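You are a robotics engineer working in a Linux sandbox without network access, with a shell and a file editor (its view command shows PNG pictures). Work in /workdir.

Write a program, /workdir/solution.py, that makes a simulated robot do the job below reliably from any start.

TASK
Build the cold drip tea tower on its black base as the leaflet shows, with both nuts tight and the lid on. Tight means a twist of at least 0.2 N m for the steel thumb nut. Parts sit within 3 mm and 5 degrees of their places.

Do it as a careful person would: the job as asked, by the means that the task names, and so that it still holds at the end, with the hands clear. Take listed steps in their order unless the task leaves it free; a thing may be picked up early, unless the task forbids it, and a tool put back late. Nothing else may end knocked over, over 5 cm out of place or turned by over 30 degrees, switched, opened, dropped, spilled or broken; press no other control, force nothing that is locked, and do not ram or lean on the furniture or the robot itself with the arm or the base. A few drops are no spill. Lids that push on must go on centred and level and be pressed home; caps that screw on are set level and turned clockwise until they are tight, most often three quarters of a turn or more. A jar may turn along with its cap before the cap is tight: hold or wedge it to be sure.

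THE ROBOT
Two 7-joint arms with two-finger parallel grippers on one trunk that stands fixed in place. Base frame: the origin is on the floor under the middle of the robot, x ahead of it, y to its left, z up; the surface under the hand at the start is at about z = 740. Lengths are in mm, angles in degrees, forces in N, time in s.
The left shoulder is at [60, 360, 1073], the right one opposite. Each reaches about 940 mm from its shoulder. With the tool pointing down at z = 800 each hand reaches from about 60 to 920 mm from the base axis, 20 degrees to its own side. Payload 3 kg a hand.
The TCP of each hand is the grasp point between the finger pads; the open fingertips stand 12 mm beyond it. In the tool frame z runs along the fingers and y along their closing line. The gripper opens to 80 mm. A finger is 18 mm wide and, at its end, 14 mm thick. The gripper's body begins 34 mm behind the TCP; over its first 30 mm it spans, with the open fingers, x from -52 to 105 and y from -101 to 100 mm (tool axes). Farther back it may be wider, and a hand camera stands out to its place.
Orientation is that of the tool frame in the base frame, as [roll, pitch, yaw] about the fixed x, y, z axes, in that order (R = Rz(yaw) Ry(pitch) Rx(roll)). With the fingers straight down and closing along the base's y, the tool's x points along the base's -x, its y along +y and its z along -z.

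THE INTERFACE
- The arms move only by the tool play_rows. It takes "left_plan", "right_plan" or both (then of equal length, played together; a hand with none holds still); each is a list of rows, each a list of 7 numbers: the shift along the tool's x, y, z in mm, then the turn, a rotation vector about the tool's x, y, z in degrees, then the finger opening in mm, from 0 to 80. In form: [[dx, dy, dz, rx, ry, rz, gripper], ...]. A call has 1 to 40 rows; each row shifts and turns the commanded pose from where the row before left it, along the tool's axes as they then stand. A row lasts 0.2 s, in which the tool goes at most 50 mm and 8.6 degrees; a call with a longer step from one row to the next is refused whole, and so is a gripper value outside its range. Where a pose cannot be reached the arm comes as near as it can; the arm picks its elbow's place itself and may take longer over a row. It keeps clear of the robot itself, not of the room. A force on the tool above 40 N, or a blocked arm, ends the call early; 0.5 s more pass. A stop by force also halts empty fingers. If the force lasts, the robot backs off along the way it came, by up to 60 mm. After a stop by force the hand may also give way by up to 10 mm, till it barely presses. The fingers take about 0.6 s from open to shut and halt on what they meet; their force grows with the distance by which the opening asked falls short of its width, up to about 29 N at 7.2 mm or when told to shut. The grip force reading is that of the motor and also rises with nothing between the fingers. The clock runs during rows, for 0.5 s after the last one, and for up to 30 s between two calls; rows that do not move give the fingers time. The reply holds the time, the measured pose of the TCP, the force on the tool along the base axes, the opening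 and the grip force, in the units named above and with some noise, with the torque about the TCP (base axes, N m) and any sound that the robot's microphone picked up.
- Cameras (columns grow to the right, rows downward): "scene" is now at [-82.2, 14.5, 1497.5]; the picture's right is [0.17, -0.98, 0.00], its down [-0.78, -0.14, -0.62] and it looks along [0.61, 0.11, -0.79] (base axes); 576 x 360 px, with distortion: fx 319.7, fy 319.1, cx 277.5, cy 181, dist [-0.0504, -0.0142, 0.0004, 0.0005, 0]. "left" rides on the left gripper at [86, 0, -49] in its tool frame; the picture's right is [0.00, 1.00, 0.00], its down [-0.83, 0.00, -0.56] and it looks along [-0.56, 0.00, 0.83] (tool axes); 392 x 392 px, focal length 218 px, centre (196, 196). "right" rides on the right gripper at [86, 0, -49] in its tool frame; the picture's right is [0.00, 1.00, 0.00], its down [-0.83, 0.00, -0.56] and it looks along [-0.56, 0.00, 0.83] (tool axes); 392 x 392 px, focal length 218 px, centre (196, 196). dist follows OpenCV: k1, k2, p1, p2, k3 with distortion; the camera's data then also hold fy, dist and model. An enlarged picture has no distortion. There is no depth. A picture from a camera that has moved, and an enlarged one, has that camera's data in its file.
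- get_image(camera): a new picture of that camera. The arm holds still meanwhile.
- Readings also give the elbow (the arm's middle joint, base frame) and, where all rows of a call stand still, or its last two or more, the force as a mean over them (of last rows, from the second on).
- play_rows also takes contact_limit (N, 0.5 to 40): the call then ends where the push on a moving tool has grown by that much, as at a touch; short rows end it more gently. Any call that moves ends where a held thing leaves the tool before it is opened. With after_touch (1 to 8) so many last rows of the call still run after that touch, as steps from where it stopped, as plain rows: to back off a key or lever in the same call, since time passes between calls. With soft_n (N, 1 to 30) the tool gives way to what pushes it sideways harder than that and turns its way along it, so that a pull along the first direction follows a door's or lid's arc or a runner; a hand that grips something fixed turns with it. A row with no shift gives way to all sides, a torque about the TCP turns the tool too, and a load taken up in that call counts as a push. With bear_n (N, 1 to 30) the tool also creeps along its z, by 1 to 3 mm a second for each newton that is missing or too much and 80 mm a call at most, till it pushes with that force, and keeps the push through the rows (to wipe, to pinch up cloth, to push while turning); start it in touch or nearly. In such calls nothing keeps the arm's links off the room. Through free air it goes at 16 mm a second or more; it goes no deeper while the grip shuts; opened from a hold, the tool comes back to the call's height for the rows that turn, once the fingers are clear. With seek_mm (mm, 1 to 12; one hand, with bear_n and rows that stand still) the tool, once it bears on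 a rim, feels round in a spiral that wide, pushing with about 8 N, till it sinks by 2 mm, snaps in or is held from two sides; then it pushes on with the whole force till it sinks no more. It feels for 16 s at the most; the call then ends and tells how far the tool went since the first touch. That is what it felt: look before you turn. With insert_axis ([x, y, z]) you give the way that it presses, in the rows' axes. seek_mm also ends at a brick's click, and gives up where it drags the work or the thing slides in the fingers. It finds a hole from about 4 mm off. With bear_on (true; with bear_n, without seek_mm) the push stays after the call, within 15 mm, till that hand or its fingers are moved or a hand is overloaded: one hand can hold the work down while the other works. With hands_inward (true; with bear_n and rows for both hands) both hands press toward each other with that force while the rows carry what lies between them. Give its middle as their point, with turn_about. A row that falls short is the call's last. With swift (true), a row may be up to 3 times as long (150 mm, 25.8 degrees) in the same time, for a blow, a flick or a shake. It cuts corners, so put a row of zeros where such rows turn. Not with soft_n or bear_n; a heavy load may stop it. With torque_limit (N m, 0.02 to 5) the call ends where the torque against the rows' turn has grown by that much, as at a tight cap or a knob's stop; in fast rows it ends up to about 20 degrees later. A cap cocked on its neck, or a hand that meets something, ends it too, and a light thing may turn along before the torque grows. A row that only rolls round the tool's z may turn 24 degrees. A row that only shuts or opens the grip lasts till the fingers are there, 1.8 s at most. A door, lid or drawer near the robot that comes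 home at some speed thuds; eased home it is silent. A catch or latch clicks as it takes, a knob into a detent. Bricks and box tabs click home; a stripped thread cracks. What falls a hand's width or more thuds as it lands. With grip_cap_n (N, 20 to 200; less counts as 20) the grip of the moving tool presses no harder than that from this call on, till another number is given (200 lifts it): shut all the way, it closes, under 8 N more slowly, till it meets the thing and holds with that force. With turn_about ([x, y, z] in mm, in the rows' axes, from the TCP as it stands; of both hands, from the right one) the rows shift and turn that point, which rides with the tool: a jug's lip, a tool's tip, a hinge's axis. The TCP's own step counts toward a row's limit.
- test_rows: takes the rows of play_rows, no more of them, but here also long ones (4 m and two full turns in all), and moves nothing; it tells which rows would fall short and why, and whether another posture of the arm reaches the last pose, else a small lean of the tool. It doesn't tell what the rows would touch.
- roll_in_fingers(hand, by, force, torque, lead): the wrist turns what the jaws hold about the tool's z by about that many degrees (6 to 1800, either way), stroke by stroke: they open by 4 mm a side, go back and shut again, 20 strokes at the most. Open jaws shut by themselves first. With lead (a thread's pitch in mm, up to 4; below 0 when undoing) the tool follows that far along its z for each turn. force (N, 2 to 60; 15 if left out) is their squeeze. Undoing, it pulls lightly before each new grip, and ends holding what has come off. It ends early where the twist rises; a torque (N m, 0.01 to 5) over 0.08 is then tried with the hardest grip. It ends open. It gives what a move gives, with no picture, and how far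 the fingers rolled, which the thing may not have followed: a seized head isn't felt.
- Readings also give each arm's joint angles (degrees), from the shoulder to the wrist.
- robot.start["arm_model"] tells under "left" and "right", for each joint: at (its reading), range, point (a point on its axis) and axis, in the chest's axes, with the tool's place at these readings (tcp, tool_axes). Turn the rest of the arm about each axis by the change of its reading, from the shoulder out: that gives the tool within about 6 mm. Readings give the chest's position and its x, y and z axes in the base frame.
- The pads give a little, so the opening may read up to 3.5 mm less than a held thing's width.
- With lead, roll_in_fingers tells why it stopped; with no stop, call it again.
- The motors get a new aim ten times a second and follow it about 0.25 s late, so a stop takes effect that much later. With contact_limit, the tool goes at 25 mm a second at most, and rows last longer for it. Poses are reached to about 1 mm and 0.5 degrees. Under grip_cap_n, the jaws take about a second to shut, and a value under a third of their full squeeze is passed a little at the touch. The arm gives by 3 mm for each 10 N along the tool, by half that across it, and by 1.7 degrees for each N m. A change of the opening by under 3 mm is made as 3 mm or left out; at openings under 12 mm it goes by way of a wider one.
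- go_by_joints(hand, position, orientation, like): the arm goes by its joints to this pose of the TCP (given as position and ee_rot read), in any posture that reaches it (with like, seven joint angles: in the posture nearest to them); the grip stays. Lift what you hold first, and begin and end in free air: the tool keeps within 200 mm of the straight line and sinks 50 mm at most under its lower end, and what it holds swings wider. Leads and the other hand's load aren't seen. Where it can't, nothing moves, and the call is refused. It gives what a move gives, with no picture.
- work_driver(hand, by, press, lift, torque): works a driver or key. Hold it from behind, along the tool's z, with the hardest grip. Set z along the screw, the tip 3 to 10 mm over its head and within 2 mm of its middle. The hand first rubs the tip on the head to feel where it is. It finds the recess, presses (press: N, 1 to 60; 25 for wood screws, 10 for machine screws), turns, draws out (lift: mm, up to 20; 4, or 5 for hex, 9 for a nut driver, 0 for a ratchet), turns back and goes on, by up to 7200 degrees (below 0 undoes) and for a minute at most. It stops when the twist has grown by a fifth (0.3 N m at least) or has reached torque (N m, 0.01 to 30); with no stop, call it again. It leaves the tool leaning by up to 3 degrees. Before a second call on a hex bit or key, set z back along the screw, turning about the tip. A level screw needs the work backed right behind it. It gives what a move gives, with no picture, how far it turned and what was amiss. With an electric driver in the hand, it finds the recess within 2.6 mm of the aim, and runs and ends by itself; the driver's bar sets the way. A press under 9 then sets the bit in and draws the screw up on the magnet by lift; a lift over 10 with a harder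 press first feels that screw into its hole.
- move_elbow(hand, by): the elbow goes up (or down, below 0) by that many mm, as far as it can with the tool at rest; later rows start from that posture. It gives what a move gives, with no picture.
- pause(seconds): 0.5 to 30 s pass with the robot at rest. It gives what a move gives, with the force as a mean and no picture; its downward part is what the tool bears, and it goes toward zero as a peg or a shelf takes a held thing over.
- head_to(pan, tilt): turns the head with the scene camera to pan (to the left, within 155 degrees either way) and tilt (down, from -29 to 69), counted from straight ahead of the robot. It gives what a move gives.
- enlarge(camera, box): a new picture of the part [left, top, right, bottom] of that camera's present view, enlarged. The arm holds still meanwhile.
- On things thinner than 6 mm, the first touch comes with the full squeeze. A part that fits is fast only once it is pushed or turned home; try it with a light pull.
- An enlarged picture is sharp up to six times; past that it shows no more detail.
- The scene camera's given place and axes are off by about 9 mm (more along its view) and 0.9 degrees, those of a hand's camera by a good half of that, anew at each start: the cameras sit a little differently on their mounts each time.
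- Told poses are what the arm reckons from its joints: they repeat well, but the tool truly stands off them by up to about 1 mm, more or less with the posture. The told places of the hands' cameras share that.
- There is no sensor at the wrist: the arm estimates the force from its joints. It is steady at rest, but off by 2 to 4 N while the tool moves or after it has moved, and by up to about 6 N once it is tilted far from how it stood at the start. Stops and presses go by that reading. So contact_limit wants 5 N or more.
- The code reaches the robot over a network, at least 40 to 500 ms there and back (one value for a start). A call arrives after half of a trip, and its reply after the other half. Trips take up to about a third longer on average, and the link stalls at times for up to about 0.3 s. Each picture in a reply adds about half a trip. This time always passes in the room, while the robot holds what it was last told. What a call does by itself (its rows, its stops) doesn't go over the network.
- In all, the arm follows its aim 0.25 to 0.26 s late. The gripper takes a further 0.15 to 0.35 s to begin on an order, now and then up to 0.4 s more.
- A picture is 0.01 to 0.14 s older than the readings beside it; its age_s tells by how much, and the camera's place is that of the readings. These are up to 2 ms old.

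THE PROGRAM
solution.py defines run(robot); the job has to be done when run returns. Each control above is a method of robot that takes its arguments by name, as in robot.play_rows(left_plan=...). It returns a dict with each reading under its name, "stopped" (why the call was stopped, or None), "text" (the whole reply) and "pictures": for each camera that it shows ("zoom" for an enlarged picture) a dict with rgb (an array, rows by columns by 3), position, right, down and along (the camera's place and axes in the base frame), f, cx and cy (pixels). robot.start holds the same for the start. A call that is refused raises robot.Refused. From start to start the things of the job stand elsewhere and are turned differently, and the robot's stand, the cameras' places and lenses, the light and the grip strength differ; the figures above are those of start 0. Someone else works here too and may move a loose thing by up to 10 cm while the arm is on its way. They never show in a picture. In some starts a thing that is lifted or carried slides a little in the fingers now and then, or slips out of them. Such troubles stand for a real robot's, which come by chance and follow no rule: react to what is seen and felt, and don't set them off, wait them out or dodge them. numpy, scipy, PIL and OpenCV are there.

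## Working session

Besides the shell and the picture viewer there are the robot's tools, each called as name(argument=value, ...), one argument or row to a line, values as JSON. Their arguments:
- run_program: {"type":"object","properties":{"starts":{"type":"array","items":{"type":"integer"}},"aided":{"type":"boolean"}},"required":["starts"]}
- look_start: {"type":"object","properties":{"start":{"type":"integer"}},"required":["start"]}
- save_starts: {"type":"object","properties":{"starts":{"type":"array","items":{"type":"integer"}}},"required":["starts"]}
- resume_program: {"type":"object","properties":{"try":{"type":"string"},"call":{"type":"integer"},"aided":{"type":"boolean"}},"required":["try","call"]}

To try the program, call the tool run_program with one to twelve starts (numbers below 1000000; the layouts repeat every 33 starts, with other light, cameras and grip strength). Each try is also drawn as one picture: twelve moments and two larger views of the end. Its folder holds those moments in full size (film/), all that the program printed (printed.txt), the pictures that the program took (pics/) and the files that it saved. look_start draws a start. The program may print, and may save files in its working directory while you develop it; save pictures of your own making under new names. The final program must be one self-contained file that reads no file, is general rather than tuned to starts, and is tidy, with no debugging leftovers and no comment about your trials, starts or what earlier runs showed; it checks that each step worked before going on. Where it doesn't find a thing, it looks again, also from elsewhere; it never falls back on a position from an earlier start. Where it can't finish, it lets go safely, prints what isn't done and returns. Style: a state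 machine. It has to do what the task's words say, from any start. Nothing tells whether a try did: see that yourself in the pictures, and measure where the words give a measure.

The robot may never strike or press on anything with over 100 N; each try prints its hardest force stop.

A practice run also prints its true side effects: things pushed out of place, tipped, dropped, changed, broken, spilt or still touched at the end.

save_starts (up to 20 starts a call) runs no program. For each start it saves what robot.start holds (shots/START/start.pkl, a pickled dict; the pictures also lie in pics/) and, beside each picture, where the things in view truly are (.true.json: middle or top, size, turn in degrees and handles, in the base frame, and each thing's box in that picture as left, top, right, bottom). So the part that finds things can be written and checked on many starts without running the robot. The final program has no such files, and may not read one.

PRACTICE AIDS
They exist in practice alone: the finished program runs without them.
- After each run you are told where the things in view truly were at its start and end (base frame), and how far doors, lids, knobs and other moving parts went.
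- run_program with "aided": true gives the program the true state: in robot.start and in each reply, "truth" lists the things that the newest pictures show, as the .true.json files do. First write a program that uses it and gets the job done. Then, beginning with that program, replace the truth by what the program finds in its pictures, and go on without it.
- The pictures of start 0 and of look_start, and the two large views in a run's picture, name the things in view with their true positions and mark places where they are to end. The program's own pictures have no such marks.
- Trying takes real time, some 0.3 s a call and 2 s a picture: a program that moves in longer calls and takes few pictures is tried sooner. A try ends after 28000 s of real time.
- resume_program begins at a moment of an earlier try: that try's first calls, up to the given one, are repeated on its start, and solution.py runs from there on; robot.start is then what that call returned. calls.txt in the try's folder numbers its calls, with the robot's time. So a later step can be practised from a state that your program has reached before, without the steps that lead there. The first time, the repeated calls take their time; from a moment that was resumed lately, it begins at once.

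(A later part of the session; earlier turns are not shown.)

View /workdir/runs/035_start111/film.png

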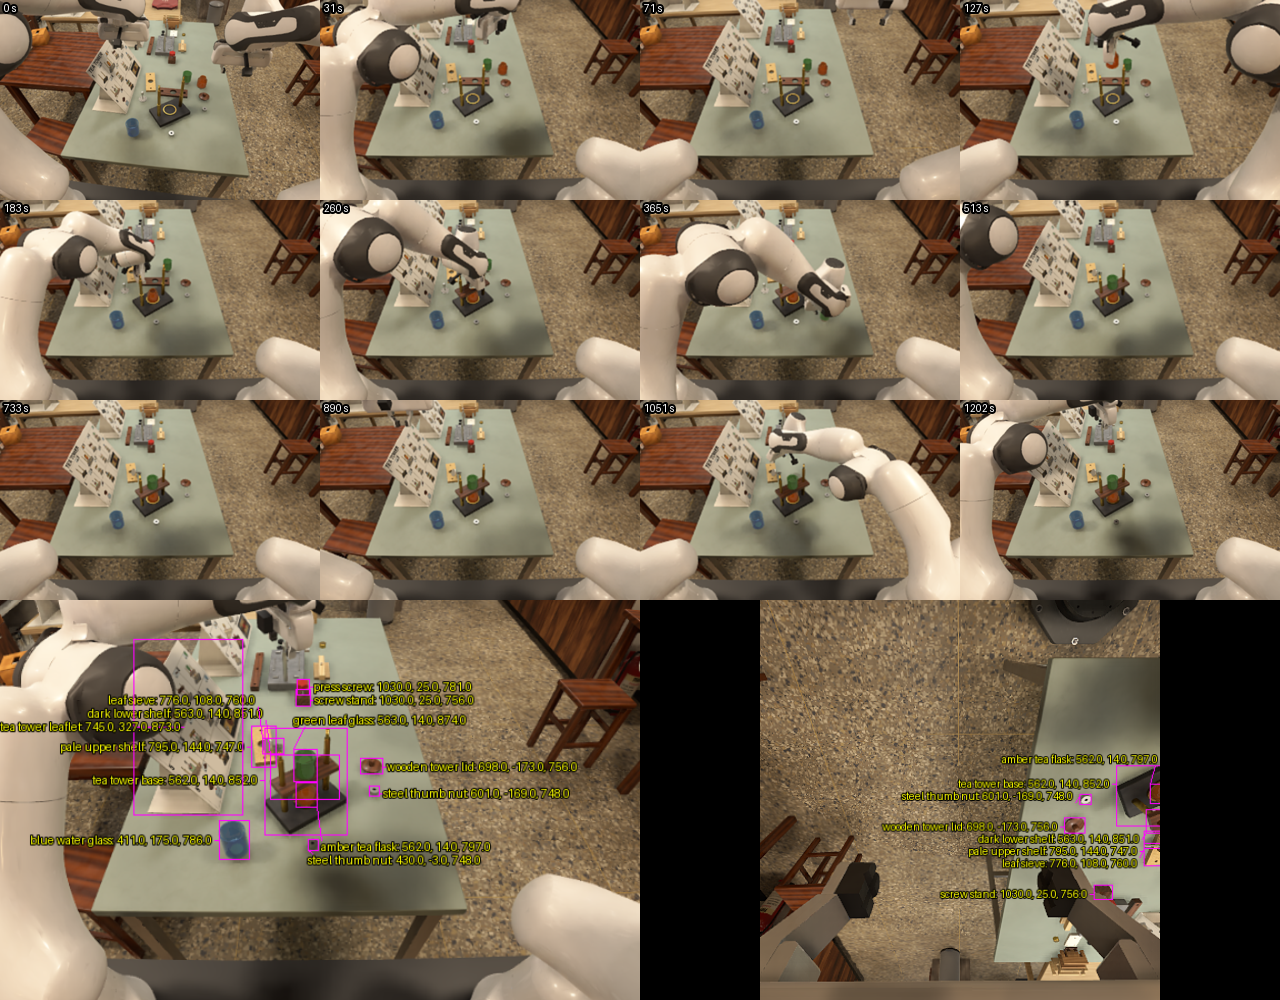

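```bash
cd /workdir && grep -B14 -A22 "c979\] PRINT" runs/035_start113/log.txt | cut -c1-230 | head -60; echo; for s in 112 113; do echo == $s; grep -E "accept (confirm|find) base|adjust base" runs/035_start$s/log.txt | cut -c1-200 | awk '{print}' | head -60; done
```

```text
[2113.5 c971]     rows1 l [326.8, 550.7, 858.5] [-179.9, -45.1, -84.8] F [-1.5, -0.3, -2.3] M [-0.25, -0.02, 0.0] w 48.5 j [-49, 7, -1, 148, 34, 65, 19]  
[2113.5 c971]   route left 3 top 899
[2115.0 c972]     go_by_joints l [328.7, 551.7, 898.9] [-179.9, -45.0, -84.8] F [-1.1, -1.2, -1.3] M [0.01, 0.06, 0.05] w 48.5 j [-49, 1, -2, 148, 32, 70, 23]  
[2118.4 c973]     go_by_joints l [341.4, 533.9, 899.4] [179.9, -44.9, 87.3] F [0.6, 2.4, -1.7] M [-0.09, 0.13, 0.13] w 48.5 j [-20, -17, 0, 170, -83, 41, -39]  
[2119.5 c974]     go_by_joints l [341.1, 533.8, 859.0] [179.9, -45.0, 87.4] F [1.2, 1.7, -1.3] M [0.05, 0.16, 0.11] w 48.5 j [-20, -6, 1, 167, -92, 41, -28]  
[2119.5 c975]   accept inspect second nut False q [0.43 0.38 0.33 0.31] col 0.00 [334.36 547.99 747.72] yaw 168.29 lean 47.00 moved [-7.48 -1.29 -6.09] | truth-est [ 243.37 -524.18  204.83] yaw -64.0 tilt 0
[2119.5 c975] STATE look_around second nut cpu 1275 pics 308
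[2119.5 c976]   accept find second nut False q [0.57 0.56 0.56 0.55] col 0.00 [448.78 553.18 752.54] yaw -86.75 lean 90.00 moved  | truth-est [ 123.83 -536.16  205.47] yaw -64.0 tilt 0
[2119.5 c976] PRINT look_around, second nut: the part is not where it was
[2119.5 c976] STATE recover second nut cpu 1291 pics 309
[2139.2 c977]     rows1 l [340.9, 533.9, 859.2] [179.9, -44.9, 87.4] F [1.0, 1.7, -1.3] M [0.06, 0.12, 0.1] w 48.5 j [-20, -6, 1, 167, -92, 41, -28]  
[2140.0 c978]     rows1 l [340.9, 533.9, 859.2] [179.9, -44.9, 87.4] F [1.0, 1.6, -1.3] M [0.06, 0.12, 0.1] w 48.5 j [-20, -6, 1, 167, -92, 41, -28]  
[2141.3 c979]     rows4 l [340.9, 534.3, 883.8] [179.9, -44.9, 87.4] F [1.6, 2.6, -3.0] M [0.07, 0.16, 0.09] w 48.5 j [-20, -13, 0, 169, -87, 41, -35]  
[2141.3 c979] STATE survey second nut cpu 1291 pics 309
[2141.3 c979] PRINT survey, second nut: the left arm has no free way
[2141.3 c979] STATE recover second nut cpu 1291 pics 309
[2142.5 c980]     rows1 l [340.9, 534.3, 883.7] [179.9, -44.9, 87.4] F [1.5, 2.6, -3.0] M [0.07, 0.15, 0.08] w 48.5 j [-20, -13, 0, 169, -87, 41, -35]  
[2143.3 c981]     rows1 l [340.9, 534.3, 883.8] [179.9, -44.9, 87.4] F [1.5, 2.5, -3.0] M [0.08, 0.15, 0.09] w 48.5 j [-20, -13, 0, 169, -87, 41, -35]  
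[2144.7 c982]     rows4 l [341.3, 533.9, 908.7] [179.9, -44.9, 87.4] F [0.6, 1.8, -2.5] M [0.03, 0.09, 0.19] w 48.5 j [-20, -19, 0, 170, -81, 41, -42]  
[2144.7 c982] STATE survey second nut cpu 1291 pics 309
[2144.7 c982] PRINT survey, second nut: the left arm has no free way
[2144.7 c982] STATE recover second nut cpu 1291 pics 309
[2145.8 c983]     rows1 l [341.3, 533.9, 908.7] [179.9, -44.9, 87.4] F [0.6, 1.8, -2.4] M [0.03, 0.09, 0.19] w 48.5 j [-20, -19, 0, 170, -81, 41, -42]  
[2146.6 c984]     rows1 l [341.3, 533.9, 908.7] [179.9, -44.9, 87.4] F [0.6, 1.8, -2.5] M [0.03, 0.08, 0.19] w 48.5 j [-20, -19, 0, 170, -81, 41, -42]  
[2147.9 c985]     rows4 l [341.2, 533.9, 933.7] [179.9, -44.9, 87.4] F [1.2, 2.2, -3.2] M [-0.04, 0.12, 0.19] w 48.5 j [-19, -25, 0, 172, -75, 43, -49]  
[2147.9 c985] STATE survey second nut cpu 1291 pics 309
[2147.9 c985] PRINT survey, second nut: the left arm has no free way
[2147.9 c985] STATE recover second nut cpu 1292 pics 309
[2149.0 c986]     rows1 l [341.2, 534.0, 933.6] [179.9, -44.9, 87.4] F [1.2, 2.2, -3.2] M [-0.04, 0.12, 0.2] w 48.5 j [-19, -25, 0, 172, -75, 43, -49]  
[2149.8 c987]     rows1 l [341.2, 534.0, 933.6] [179.9, -44.9, 87.4] F [1.3, 2.2, -3.2] M [-0.04, 0.12, 0.2] w 48.5 j [-19, -25, 0, 172, -75, 43, -49]  
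[2151.2 c988]     rows4 l [340.9, 533.7, 958.8] [179.9, -44.9, 87.4] F [2.1, 2.4, -3.6] M [0.11, 0.21, 0.1] w 48.5 j [-17, -31, -1, 172, -69, 45, -56]  
[2151.2 c988] STATE survey second nut cpu 1292 pics 309
[2151.2 c988]   route left 4 top 1220
[2152.7 c989]     go_by_joints l [341.0, 533.7, 1089.8] [179.8, -44.7, 87.6] F [1.4, 2.1, -3.6] M [0.05, 0.22, 0.27] w 48.5 j [-13, -50, 0, 166, -50, 62, -81]  
[2153.9 c990]     go_by_joints l [340.6, 533.2, 1220.9] [179.7, -44.9, 87.4] F [0.5, 1.8, -3.7] M [0.26, -0.05, 0.11] w 48.5 j [-8, -53, 0, 150, -45, 77, -93]  
[2156.3 c991]     go_by_joints l [344.6, 527.5, 1219.8] [-179.9, -0.2, -179.8] F [0.1, -0.1, -2.0] M [-0.07, 0.07, -0.05] w 48.5 j [-30, -41, 0, 134, 0, 87, -30]  
[2157.1 c992]     go_by_joints l [340.0, 524.9, 1219.5] [-180.0, -0.2, -180.0] F [1.5, -0.4, -1.9] M [0.01, 0.13, 0.03] w 48.5 j [-30, -42, 0, 135, 0, 87, -30]  

== 112
[ 194.0 c115]   accept confirm base True q [0.77] col 0.87 [480.58 -18.41 740.  ] yaw 163.70 lean 0.00 moved [0.1  0.28 0.  ] | truth-est [-0.58 -0.59  0.  ] yaw -16.0 tilt 0
[ 208.3 c119]   adjust base True [480.42 -18.98 740.  ] yaw 163.80 lean 0.00 moved [-0.16 -0.57 -0.  ] | truth-est [-0.42 -0.02  0.  ] yaw -16.0 tilt 0
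[ 225.3 c128]   accept confirm base True q [0.81] col 0.84 [480.42 -18.56 740.  ] yaw 163.81 lean 0.00 moved [0.01 0.42 0.  ] | truth-est [-0.42 -0.44  0.  ] yaw -16.0 tilt 0
[ 321.0 c178]   accept confirm base True q [0.78] col 0.61 [480.32 -19.38 740.  ] yaw 163.59 lean 0.00 moved [-0.1  -0.82  0.  ] | truth-est [-0.32  0.38  0.  ] yaw -16.0 tilt 0
[ 349.6 c191]   accept confirm base True q [0.76] col 0.98 [480.18 -19.49 740.  ] yaw 163.63 lean 0.00 moved [-0.14 -0.11  0.  ] | truth-est [-0.18  0.49  0.  ] yaw -16.0 tilt 0
[ 458.2 c249]   accept confirm base True q [0.78] col 0.32 [480.67 -19.3  740.  ] yaw 163.76 lean 0.00 moved [0.49 0.2  0.  ] | truth-est [-0.67  0.3   0.  ] yaw -16.0 tilt 0
[ 485.6 c262]   accept confirm base True q [0.82] col 0.49 [480.49 -19.5  740.  ] yaw 163.64 lean 0.00 moved [0.09 0.21 0.  ] | truth-est [-0.49  0.5   0.  ] yaw -16.0 tilt 0
[ 579.1 c328]   accept confirm base True q [0.77] col 0.44 [480.31 -18.72 740.  ] yaw 163.68 lean 0.00 moved [-0.18  0.78  0.  ] | truth-est [-0.31 -0.28  0.  ] yaw -16.0 tilt 0
[ 789.4 c410]   accept confirm base True q [0.72] col 0.33 [480.87 -18.89 740.  ] yaw 163.71 lean 0.00 moved [ 0.56 -0.16  0.  ] | truth-est [-0.87 -0.11  0.  ] yaw -16.0 tilt 0
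[ 816.7 c424]   accept confirm base True q [0.76] col 0.46 [480.72 -18.8  740.  ] yaw 163.72 lean 0.00 moved [-0.22  0.04  0.  ] | truth-est [-0.72 -0.2   0.  ] yaw -16.0 tilt 0
[ 843.8 c442]   accept confirm base True q [0.71] col 0.57 [480.02 -18.5  740.  ] yaw 163.94 lean 0.00 moved [-0.7  0.3 -0. ] | truth-est [-0.02 -0.5   0.  ] yaw -16.0 tilt 0
[ 867.1 c455]   accept confirm base True q [0.85] col 0.64 [480.09 -18.54 740.  ] yaw 163.71 lean 0.00 moved [ 0.07 -0.04  0.  ] | truth-est [-0.09 -0.46  0.  ] yaw -16.0 tilt 0
[ 973.2 c524]   accept confirm base True q [0.77] col 0.48 [480.39 -18.47 740.  ] yaw 163.63 lean 0.00 moved [0.3  0.07 0.  ] 
[1193.8 c599]   accept confirm base True q [0.72] col 0.44 [480.01 -18.78 740.  ] yaw 163.55 lean 0.00 moved [-0.37 -0.3   0.  ] | truth-est [-0.01 -0.22  0.  ] yaw -16.0 tilt 0
[1196.9 c602]   adjust base True [480.23 -18.71 740.  ] yaw 163.55 lean 0.00 moved [0.22 0.07 0.  ] | truth-est [-0.23 -0.29  0.  ] yaw -16.0 tilt 0
[1392.1 c612]   accept confirm base True q [0.74] col 0.44 [481.18 -19.98 740.  ] yaw 163.48 lean 0.00 moved [ 0.95 -1.28  0.  ] | truth-est [-0.18 -0.02  0.  ] yaw -16.0 tilt 0
[1477.3 c670]   accept confirm base True q [0.74] col 0.47 [480.98 -20.01 740.  ] yaw 163.55 lean 0.00 moved [-0.21 -0.02  0.  ] | truth-est [0.02 0.01 0.  ] yaw -16.0 tilt 0
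[1558.6 c712]   accept confirm base True q [0.73] col 0.47 [480.91 -20.13 740.  ] yaw 163.54 lean 0.00 moved [-0.06 -0.12  0.  ] | truth-est [0.09 0.13 0.  ] yaw -16.0 tilt 0
[1638.1 c754]   accept confirm base True q [0.75] col 0.47 [480.83 -20.13 740.  ] yaw 163.61 lean 0.00 moved [-0.09 -0.   -0.  ] | truth-est [0.17 0.13 0.  ] yaw -16.0 tilt 0
[1717.3 c796]   accept confirm base True q [0.71] col 0.48 [480.71 -20.24 740.  ] yaw 163.52 lean 0.00 moved [-0.11 -0.11  0.  ] | truth-est [0.29 0.24 0.  ] yaw -16.0 tilt 0
[1797.8 c838]   accept confirm base True q [0.71] col 0.48 [480.8  -20.03 740.  ] yaw 163.52 lean 0.00 moved [ 0.08  0.21 -0.  ] | truth-est [0.2  0.03 0.  ] yaw -16.0 tilt 0
[1878.5 c880]   accept confirm base True q [0.71] col 0.48 [480.89 -20.07 740.  ] yaw 163.42 lean 0.00 moved [ 0.1  -0.03  0.  ] | truth-est [0.11 0.07 0.  ] yaw -16.0 tilt 0
[1955.7 c922]   accept confirm base True q [0.73] col 0.48 [480.78 -20.08 740.  ] yaw 163.55 lean 0.00 moved [-0.11 -0.02  0.  ] | truth-est [0.22 0.08 0.  ] yaw -16.0 tilt 0
[2037.7 c964]   accept confirm base True q [0.74] col 0.48 [480.87 -20.13 740.  ] yaw 163.63 lean 0.00 moved [ 0.09 -0.05  0.  ] | truth-est [0.13 0.13 0.  ] yaw -16.0 tilt 0
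[2118.5 c1006]   accept confirm base True q [0.71] col 0.48 [480.77 -20.1  740.  ] yaw 163.49 lean 0.00 moved [-0.09  0.03 -0.  ] | truth-est [0.23 0.1  0.  ] yaw -16.0 tilt 0
== 113
[ 133.2 c91]   accept confirm base True q [0.82] col 0.87 [471.37  47.38 740.  ] yaw 165.41 lean 0.00 moved [-0.04  0.36  0.  ] | truth-est [-0.37 -0.38  0.  ] yaw -15.0 tilt 0
[ 145.8 c95]   adjust base True [471.35  47.39 740.  ] yaw 165.40 lean 0.00 moved [-0.02  0.   -0.  ] | truth-est [-0.35 -0.39  0.  ] yaw -15.0 tilt 0
[ 165.5 c108]   accept confirm base True q [0.84] col 0.85 [471.42  47.27 740.  ] yaw 165.43 lean 0.00 moved [ 0.07 -0.11  0.  ] | truth-est [-0.42 -0.27  0.  ] yaw -15.0 tilt 0
[ 256.9 c179]   accept confirm base True q [0.74] col 0.66 [471.94  47.66 740.  ] yaw 165.55 lean 0.00 moved [0.52 0.38 0.  ] | truth-est [-0.94 -0.66  0.  ] yaw -15.0 tilt 0
[ 304.8 c196]   accept confirm base True q [0.77] col 0.56 [472.25  47.4  740.  ] yaw 165.67 lean 0.00 moved [ 0.31 -0.25  0.  ] | truth-est [-1.25 -0.4   0.  ] yaw -15.0 tilt 0
[ 330.9 c209]   accept confirm base True q [0.8] col 1.00 [472.22  47.52 740.  ] yaw 165.50 lean 0.00 moved [-0.03  0.11  0.  ] | truth-est [-1.22 -0.52  0.  ] yaw -15.0 tilt 0
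[ 406.2 c252]   accept confirm base True q [0.8] col 0.30 [472.46  47.12 740.  ] yaw 165.51 lean 0.00 moved [ 0.23 -0.39  0.  ] | truth-est [-1.46 -0.12  0.  ] yaw -15.0 tilt 0
[ 432.2 c266]   accept confirm base True q [0.85] col 0.47 [472.34  46.92 740.  ] yaw 165.49 lean 0.00 moved [ 0.05 -0.29 -0.  ] | truth-est [-1.34  0.08  0.  ] yaw -15.0 tilt 0
[ 522.7 c332]   accept confirm base True q [0.77] col 0.45 [471.9   47.72 740.  ] yaw 165.36 lean 0.00 moved [-0.44  0.8   0.  ] | truth-est [-0.9  -0.72  0.  ] yaw -15.0 tilt 0
[ 670.3 c392]   accept confirm base True q [0.82] col 0.32 [472.33  47.37 740.  ] yaw 165.49 lean 0.00 moved [ 0.43 -0.34  0.  ] | truth-est [-1.33 -0.37  0.  ] yaw -15.0 tilt 0
[ 696.7 c408]   accept confirm base True q [0.87] col 0.44 [472.17  47.36 740.  ] yaw 165.47 lean 0.00 moved [-0.2   0.18  0.  ] | truth-est [-1.17 -0.36  0.  ] yaw -15.0 tilt 0
[ 721.1 c427]   accept confirm base True q [0.7] col 0.61 [472.45  46.83 740.  ] yaw 166.14 lean 0.00 moved [ 0.28 -0.54  0.  ] | truth-est [-1.45  0.17  0.  ] yaw -15.0 tilt 0
[ 745.4 c441]   accept confirm base True q [0.8] col 0.72 [472.78  47.54 740.  ] yaw 165.56 lean 0.00 moved [ 0.33  0.71 -0.  ] | truth-est [-1.78 -0.54  0.  ] yaw -15.0 tilt 0
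[ 832.2 c506]   accept confirm base True q [0.74] col 0.46 [471.78  47.64 740.  ] yaw 165.51 lean 0.00 moved [-1.   0.1 -0. ] | truth-est [-0.78 -0.64  0.  ] yaw -15.0 tilt 0
[ 944.4 c555]   accept confirm base True q [0.75] col 0.46 [471.71  47.55 740.  ] yaw 165.50 lean 0.00 moved [-0.07 -0.09  0.  ] | truth-est [-0.71 -0.55  0.  ] yaw -15.0 tilt 0
[ 993.3 c576]   accept confirm base True q [0.68] col 0.50 [471.85  47.52 740.  ] yaw 165.50 lean 0.00 moved [ 0.14 -0.03 -0.  ] | truth-est [-0.85 -0.52  0.  ] yaw -15.0 tilt 0
[1042.7 c596]   accept confirm base True q [0.71] col 0.51 [471.9   47.28 740.  ] yaw 165.45 lean 0.00 moved [ 0.05 -0.23  0.  ] | truth-est [-0.9  -0.28  0.  ] yaw -15.0 tilt 0
[1182.0 c647]   accept confirm base True q [0.8] col 0.44 [471.86  47.15 740.  ] yaw 165.45 lean 0.00 moved [-0.04 -0.13  0.  ] | truth-est [-0.86 -0.15  0.  ] yaw -15.0 tilt 0
[1184.5 c650]   adjust base True [471.42  47.01 740.  ] yaw 165.44 lean 0.00 moved [-0.44 -0.14  0.  ] | truth-est [-0.42 -0.01  0.  ] yaw -15.0 tilt 0
[1356.8 c661]   accept confirm base True q [0.82] col 0.44 [472.65  46.25 740.  ] yaw 165.26 lean 0.00 moved [ 1.24 -0.76  0.  ] | truth-est [-0.65 -0.25  0.  ] yaw -15.0 tilt 0
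[1420.2 c706]   accept confirm base True q [0.71] col 0.46 [472.61  46.76 740.  ] yaw 165.34 lean 0.00 moved [-0.05  0.51  0.  ] | truth-est [-0.61 -0.76  0.  ] yaw -15.0 tilt 0
[1587.3 c766]   accept confirm base True q [0.71] col 0.46 [472.41  46.83 740.  ] yaw 165.35 lean 0.00 moved [-0.19  0.07  0.  ] | truth-est [-0.41 -0.83  0.  ] yaw -15.0 tilt 0
[1795.1 c842]   accept confirm base True q [0.73] col 0.46 [472.53  46.58 740.  ] yaw 165.37 lean 0.00 moved [ 0.12 -0.25  0.  ] | truth-est [-0.53 -0.58  0.  ] yaw -15.0 tilt 0
[1845.4 c863]   accept confirm base True q [0.66] col 0.49 [472.48  46.57 740.  ] yaw 165.36 lean 0.00 moved [-0.05 -0.01  0.  ] | truth-est [-0.48 -0.57  0.  ] yaw -15.0 tilt 0
[1894.2 c883]   accept confirm base True q [0.69] col 0.50 [472.36  46.39 740.  ] yaw 165.39 lean 0.00 moved [-0.13 -0.18  0.  ] | truth-est [-0.36 -0.39  0.  ] yaw -15.0 tilt 0
[1992.8 c941]   accept confirm base False q [0.2] col 0.25 [476.26  35.97 739.75] yaw 173.19 lean 0.00 moved [  3.9  -10.41  -0.25] | truth-est [32.74 -4.97  0.25] yaw -5.0 tilt 0
[1992.8 c941]   accept find base True q [0.7] col 0.46 [509.14  31.04 740.  ] yaw 175.29 lean 0.00 moved [ 36.78 -15.35   0.  ] | truth-est [-0.14 -0.04  0.  ] yaw -5.0 tilt 0
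[2191.4 c1028]   accept confirm base True q [0.73] col 0.46 [509.32  30.91 740.  ] yaw 175.28 lean 0.00 moved [ 0.18 -0.12  0.  ] | truth-est [-0.32  0.09  0.  ] yaw -5.0 tilt 0
[2265.1 c1071]   accept confirm base True q [0.68] col 0.45 [509.21  30.91 740.  ] yaw 175.27 lean 0.00 moved [-0.11 -0.01  0.  ] | truth-est [-0.21  0.09  0.  ] yaw -5.0 tilt 0
```

```bash
cd /workdir && awk '/c883\]/{f=1} /c905\]/{f=0} f' runs/035_start113/log.txt | cut -c1-240; echo; awk '/c1006\]/{f=1} f' runs/035_start112/log.txt | cut -c1-240
```

```text
[1894.2 c883]   accept confirm base True q [0.69] col 0.50 [472.36  46.39 740.  ] yaw 165.39 lean 0.00 moved [-0.13 -0.18  0.  ] | truth-est [-0.36 -0.39  0.  ] yaw -15.0 tilt 0
[1894.2 c883]   accept find second nut False q [0.39 0.39 0.38 0.37] col 0.00 [204.58 351.54 746.25] yaw 65.51 lean 47.00 moved  | truth-est [ 326.99 -326.86  206.3 ] yaw -73.0 tilt 0
[1894.2 c883]   accept find_in_tower second nut False q [0.27] col 0.00 [409.86  62.37 950.37] yaw 169.57 lean 0.00 moved  | truth-est [124.14 -32.37  -0.37] yaw -73.0 tilt 0
[1894.2 c883]   accept second nut no fits
[1894.2 c883]   accept second nut no fits
[1894.2 c883]   accept <genexpr> second nut True q [0.73 0.41 0.4  0.34] col 0.00 [534.62  30.92 950.95] yaw 3.74 lean 0.00 moved  | truth-est [-0.62 -0.92 -0.95] yaw -73.0 tilt 0
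[1894.2 c883]   leaflet [655.04 401.11 739.84] yaw -1.36 lean 0.02 | truth-est [-8.07 -4.13  0.66] yaw -2.0 tilt 0
[1894.2 c883] STATE choose second nut cpu 1118 pics 276
[1894.2 c883]   choose second nut right direct w 25 tilt 0 gap 5 ease 63 [534.62  30.92 966.95] part lean 0
[1894.2 c883] STATE approach second nut cpu 1118 pics 276
[1925.3 c884]     rows1 r [340.0, -524.8, 1219.9] [-179.9, -0.1, -179.9] F [-1.4, -1.0, 1.3] M [0.21, -0.2, -0.16] w 48.0 j [-30, -42, 0, 135, 0, 87, -30]  
[1925.3 c884]   route left 3 top 1220
[1926.5 c885]     go_by_joints l [638.8, 301.6, 1220.1] [179.9, -5.1, 69.8] F [1.1, -0.6, -2.1] M [0.04, 0.12, -0.05] w 48.5 j [2, 3, 5, 93, -5, 83, -102]  
[1929.7 c886]     go_by_joints l [344.9, 527.0, 1219.7] [180.0, 0.2, 179.9] F [-0.3, 0.9, -0.8] M [-0.15, 0.05, 0.05] w 48.5 j [-30, -41, 0, 134, 0, 87, -30]  
[1930.5 c887]     go_by_joints l [340.8, 525.2, 1219.7] [180.0, 0.2, 179.9] F [0.2, 0.5, -0.8] M [0.12, 0.01, -0.06] w 48.5 j [-30, -42, 0, 135, 0, 87, -30]  
[1930.5 c887]   route right 4 top 1220
[1931.3 c888]     go_by_joints r [344.6, -527.6, 1219.7] [-179.9, -0.2, -179.9] F [-2.7, -1.3, 1.0] M [0.18, -0.57, -0.12] w 48.0 j [-30, -41, 0, 134, 0, 87, -30]  
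[1933.1 c889]     go_by_joints r [531.3, -322.3, 1219.8] [-179.9, -0.2, -132.9] F [-0.5, 1.7, 2.7] M [-0.18, -0.25, -0.21] w 48.0 j [4, -16, 0, 114, 0, 82, -42]  
[1935.6 c890]     go_by_joints r [534.7, 29.6, 1220.0] [179.9, 0.0, -86.2] F [-0.4, -2.4, 0.0] M [0.47, -0.28, -0.07] w 48.0 j [37, 10, 3, 83, 0, 86, -54]  
[1936.9 c891]     go_by_joints r [534.9, 30.1, 1066.9] [179.9, 0.0, -86.2] F [0.6, -1.0, 0.9] M [0.19, -0.07, -0.05] w 48.0 j [36, 12, 4, 104, -1, 64, -54]  
[1936.9 c892]   accept inspect second nut True q [0.96 0.96 0.61] col 0.00 [533.86  29.28 950.89] yaw 2.19 lean 0.00 moved [-0.76 -1.64 -0.05] | truth-est [ 0.14  0.73 -0.89] yaw -73.0 tilt 0
[1936.9 c893] STATE grasp second nut cpu 1121 pics 278
[1942.3 c894]     rows2 r [534.3, 29.4, 1066.5] [179.8, 0.0, -86.2] F [0.3, -0.4, -0.4] M [0.1, -0.06, -0.14] w 48.0 j [36, 12, 4, 104, -1, 64, -54]  
[1945.4 c895]     rows13 r [534.0, 29.3, 1001.5] [179.8, 0.0, -86.2] F [0.6, -1.0, 1.4] M [0.02, 0.01, 0.02] w 48.0 j [36, 15, 4, 109, -1, 56, -54]  
[1945.4 c895]   lower free 
[1945.4 c896]   accept inspect second nut True q [0.97 0.96 0.73] col 0.00 [533.56  29.31 950.42] yaw 2.27 lean 0.00 moved [-0.3   0.03 -0.47] | truth-est [ 0.44  0.69 -0.42] yaw -73.0 tilt 0
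[1945.4 c896]   steer err [-0.44  0.01 -0.08] [ 0.01 -0.2  -0.06]
[1952.5 c897]     rows15 r [533.6, 29.2, 967.3] [179.8, 0.0, -86.2] F [0.4, -2.3, 1.6] M [0.39, -0.12, -0.07] w 48.0 j [36, 18, 4, 111, -2, 52, -53]  
[1952.5 c897]   lower free 
[1952.5 c898]   accept confirm second nut True q [0.99] col 0.00 [533.72  29.49 950.49] yaw 2.28 lean 0.00 moved [0.16 0.18 0.06] | truth-est [ 0.28  0.51 -0.49] yaw -73.0 tilt 0
[1952.5 c898]   steer err [ 0.12  0.29 -0.81] [ 0.01 -0.2  -0.06]
[1953.9 c899]     rows1 r [533.6, 29.2, 967.5] [179.8, 0.0, -86.2] F [0.5, -2.3, 1.7] M [0.38, -0.12, -0.07] w 25.9 j [36, 18, 4, 111, -2, 52, -53]  
[1955.0 c900]     rows1 r [534.0, 29.2, 967.5] [179.9, 0.0, -86.4] F [1.1, -2.3, 1.2] M [0.42, -0.35, -0.12] w 24.5 j [36, 18, 4, 111, -2, 52, -53]  
[1955.0 c900] STATE lift second nut cpu 1125 pics 280
[1956.8 c901]     rows8 r [533.3, 29.1, 1042.1] [179.9, 0.0, -86.3] F [0.3, -1.9, 0.2] M [0.26, 0.0, -0.09] w 13.0 j [35, 13, 5, 106, -1, 61, -54] stopped in row 5 (right hand): the held thing left the tool 
[1956.8 c901] PRINT lift, second nut: the part has left the fingers
[1956.8 c901] STATE recover second nut cpu 1125 pics 280
[1957.6 c902]     rows1 r [533.6, 29.3, 1042.1] [179.8, 0.0, -86.2] F [0.3, -2.2, 0.4] M [0.3, -0.09, -0.12] w 13.0 j [35, 13, 5, 106, -1, 61, -54]  
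[1958.7 c903]     rows1 r [533.6, 29.3, 1042.1] [179.8, 0.0, -86.2] F [0.4, -2.2, 0.5] M [0.31, -0.09, -0.12] w 31.0 j [35, 13, 5, 106, -1, 61, -54]  
[1960.1 c904]     rows4 r [533.6, 29.4, 1067.0] [179.8, 0.0, -86.3] F [0.1, -1.2, -0.9] M [0.1, -0.15, -0.06] w 31.0 j [35, 12, 5, 104, -1, 64, -54]  

[2118.5 c1006]   accept confirm base True q [0.71] col 0.48 [480.77 -20.1  740.  ] yaw 163.49 lean 0.00 moved [-0.09  0.03 -0.  ] | truth-est [0.23 0.1  0.  ] yaw -16.0 tilt 0
[2118.5 c1006]   accept find second nut False q [0.5  0.5  0.49 0.46] col 0.00 [351.7  440.89 752.54] yaw -175.16 lean 90.00 moved  | truth-est [ 182.35 -479.78  205.46] yaw -44.0 tilt 0
[2118.5 c1006]   accept find_in_tower second nut False q [0.28] col 0.00 [417.14  -2.25 949.71] yaw 154.16 lean 0.00 moved  | truth-est [124.86 -35.75   0.29] yaw -44.0 tilt 0
[2118.5 c1006]   accept second nut no fits
[2118.5 c1006]   accept second nut no fits
[2118.5 c1006]   accept <genexpr> second nut True q [0.64 0.45 0.45 0.32] col 0.00 [541.78 -37.81 950.15] yaw -2.87 lean 0.00 moved  | truth-est [ 0.22 -0.19 -0.15] yaw -44.0 tilt 0
[2118.5 c1006]   leaflet [664.53 288.9  740.21] yaw -0.20 lean 0.02 | truth-est [-8.52 -1.86  0.29] yaw 0.0 tilt 0
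[2118.5 c1006] STATE choose second nut cpu 674 pics 305
[2118.5 c1006]   choose second nut left direct w 25 tilt 0 gap 4 ease 66 [541.78 -37.81 966.15] part lean 0
[2118.5 c1006] STATE approach second nut cpu 674 pics 305
[2151.0 c1007]     rows1 l [679.8, 150.2, 1120.4] [-179.8, -15.1, -179.9] F [0.9, -0.2, 0.1] M [0.2, 0.13, 0.04] w 48.0 j [18, 30, 0, 67, 5, 98, 17]  
[2151.0 c1007]   route left 3 top 1120
[2155.8 c1008]     go_by_joints l [541.4, -36.9, 1121.1] [179.9, 0.1, -2.7] F [2.1, 0.1, 2.3] M [0.43, 0.26, -0.14] w 48.0 j [36, 12, 4, 96, -1, 72, -143]  
[2156.8 c1009]     go_by_joints l [541.6, -37.9, 1065.6] [179.9, 0.1, -2.8] F [1.3, 1.0, -0.2] M [0.07, 0.14, 0.17] w 48.0 j [36, 14, 4, 102, -1, 65, -143]  
[2156.8 c1010]   accept inspect second nut True q [0.95 0.61 0.55] col 0.00 [542.43 -38.64 950.33] yaw 1.42 lean 0.00 moved [ 0.65 -0.84  0.18] | truth-est [-0.43  0.64 -0.33] yaw -44.0 tilt 0
[2156.8 c1011] STATE grasp second nut cpu 678 pics 307
[2161.5 c1012]     rows2 l [542.4, -38.2, 1066.3] [179.9, 0.1, -2.8] F [1.3, 0.5, 0.9] M [0.15, 0.07, -0.03] w 48.0 j [36, 14, 4, 101, -1, 65, -143]  
[2164.8 c1013]     rows13 l [542.5, -38.0, 1001.4] [179.9, 0.1, -2.8] F [-0.5, -1.0, 1.2] M [0.33, 0.06, 0.04] w 48.0 j [35, 17, 5, 106, -2, 57, -142]  
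[2164.8 c1013]   lower free 
[2164.8 c1014]   accept inspect second nut True q [0.9  0.9  0.67 0.61] col 0.00 [542.78 -38.58 950.42] yaw 1.00 lean 0.00 moved [0.35 0.07 0.09] | truth-est [-0.78  0.58 -0.42] yaw -44.0 tilt 0
[2164.8 c1014]   steer err [ 0.28 -0.58  0.02] [ 0.09 -0.11 -0.07]
[2171.8 c1015]     rows14 l [542.0, -38.4, 966.4] [179.9, 0.1, -2.8] F [1.2, -0.5, -0.1] M [0.12, 0.14, 0.22] w 48.0 j [37, 20, 2, 108, -1, 52, -143]  
[2171.8 c1015]   lower free 
[2171.8 c1016]   accept confirm second nut True q [0.91] col 0.00 [542.85 -38.83 950.37] yaw 1.25 lean 0.00 moved [ 0.08 -0.25 -0.05] | truth-est [-0.85  0.83 -0.37] yaw -44.0 tilt 0
[2173.3 c1017]     rows2 l [542.9, -38.3, 966.8] [179.9, 0.1, -2.8] F [0.0, -1.1, -0.5] M [0.26, 0.0, 0.24] w 48.0 j [37, 20, 2, 108, -1, 52, -143]  
[2173.3 c1017]   steer err [-0.05 -0.53 -0.43] [ 0.09 -0.11 -0.07]
[2174.6 c1018]     rows1 l [542.9, -38.4, 966.8] [179.9, 0.1, -2.8] F [-0.1, -1.9, -0.4] M [0.33, -0.07, 0.19] w 25.7 j [37, 20, 2, 108, -1, 52, -143]  
[2176.4 c1019]     rows1 l [542.9, -38.4, 966.9] [179.9, 0.1, -2.8] F [0.1, -1.7, -0.1] M [0.36, -0.03, 0.16] w 25.1 j [37, 20, 2, 108, -1, 52, -143]  
[2176.4 c1019] STATE lift second nut cpu 681 pics 309
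[2177.9 c1020]     rows7 l [542.1, -38.6, 1046.0] [179.8, -0.1, -2.8] F [1.6, -0.8, -0.5] M [0.31, 0.13, 0.14] w 13.0 j [37, 14, 3, 103, -1, 62, -143] stopped in row 5 (left hand): the held thing left the tool 
[2177.9 c1020] PRINT lift, second nut: the part has left the fingers
[2177.9 c1020] STATE abandon second nut cpu 681 pics 309
[2177.9 c1020] STATE finish second nut cpu 681 pics 309
[2179.4 c1021]     rows4 l [542.0, -38.9, 1070.9] [179.8, 0.0, -2.8] F [-0.7, -0.7, 0.3] M [0.24, 0.02, 0.01] w 13.0 j [36, 13, 3, 101, -1, 65, -143]  
[2179.4 c1021]   route left 4 top 1220
[2181.7 c1022]     go_by_joints l [542.2, -39.6, 1219.1] [179.8, 0.0, -2.8] F [0.3, -0.4, 0.1] M [0.36, 0.11, 0.31] w 13.0 j [36, 13, 5, 80, -1, 87, -143]  
[2183.9 c1023]     go_by_joints l [535.5, 321.9, 1220.0] [179.7, 0.3, 88.8] F [-1.0, -0.8, 0.5] M [0.24, -0.17, 0.28] w 13.0 j [6, -15, -2, 114, 0, 82, -86]  
[2186.1 c1024]     go_by_joints l [343.9, 527.6, 1220.0] [179.9, 0.0, -179.7] F [0.1, 0.2, 0.3] M [0.26, 0.14, 0.19] w 13.0 j [-30, -41, 0, 134, 0, 87, -30]  
[2187.1 c1025]     go_by_joints l [340.3, 525.1, 1219.5] [179.8, -0.1, 180.0] F [0.4, -0.1, 0.2] M [0.25, 0.12, 0.0] w 13.0 j [-30, -42, 0, 135, 0, 87, -30]  
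[2187.1 c1025] PRINT Not done; these are not in the tower: second nut, blue glass, lid.
[2187.1 c1025] END cpu 681 pics 309
```

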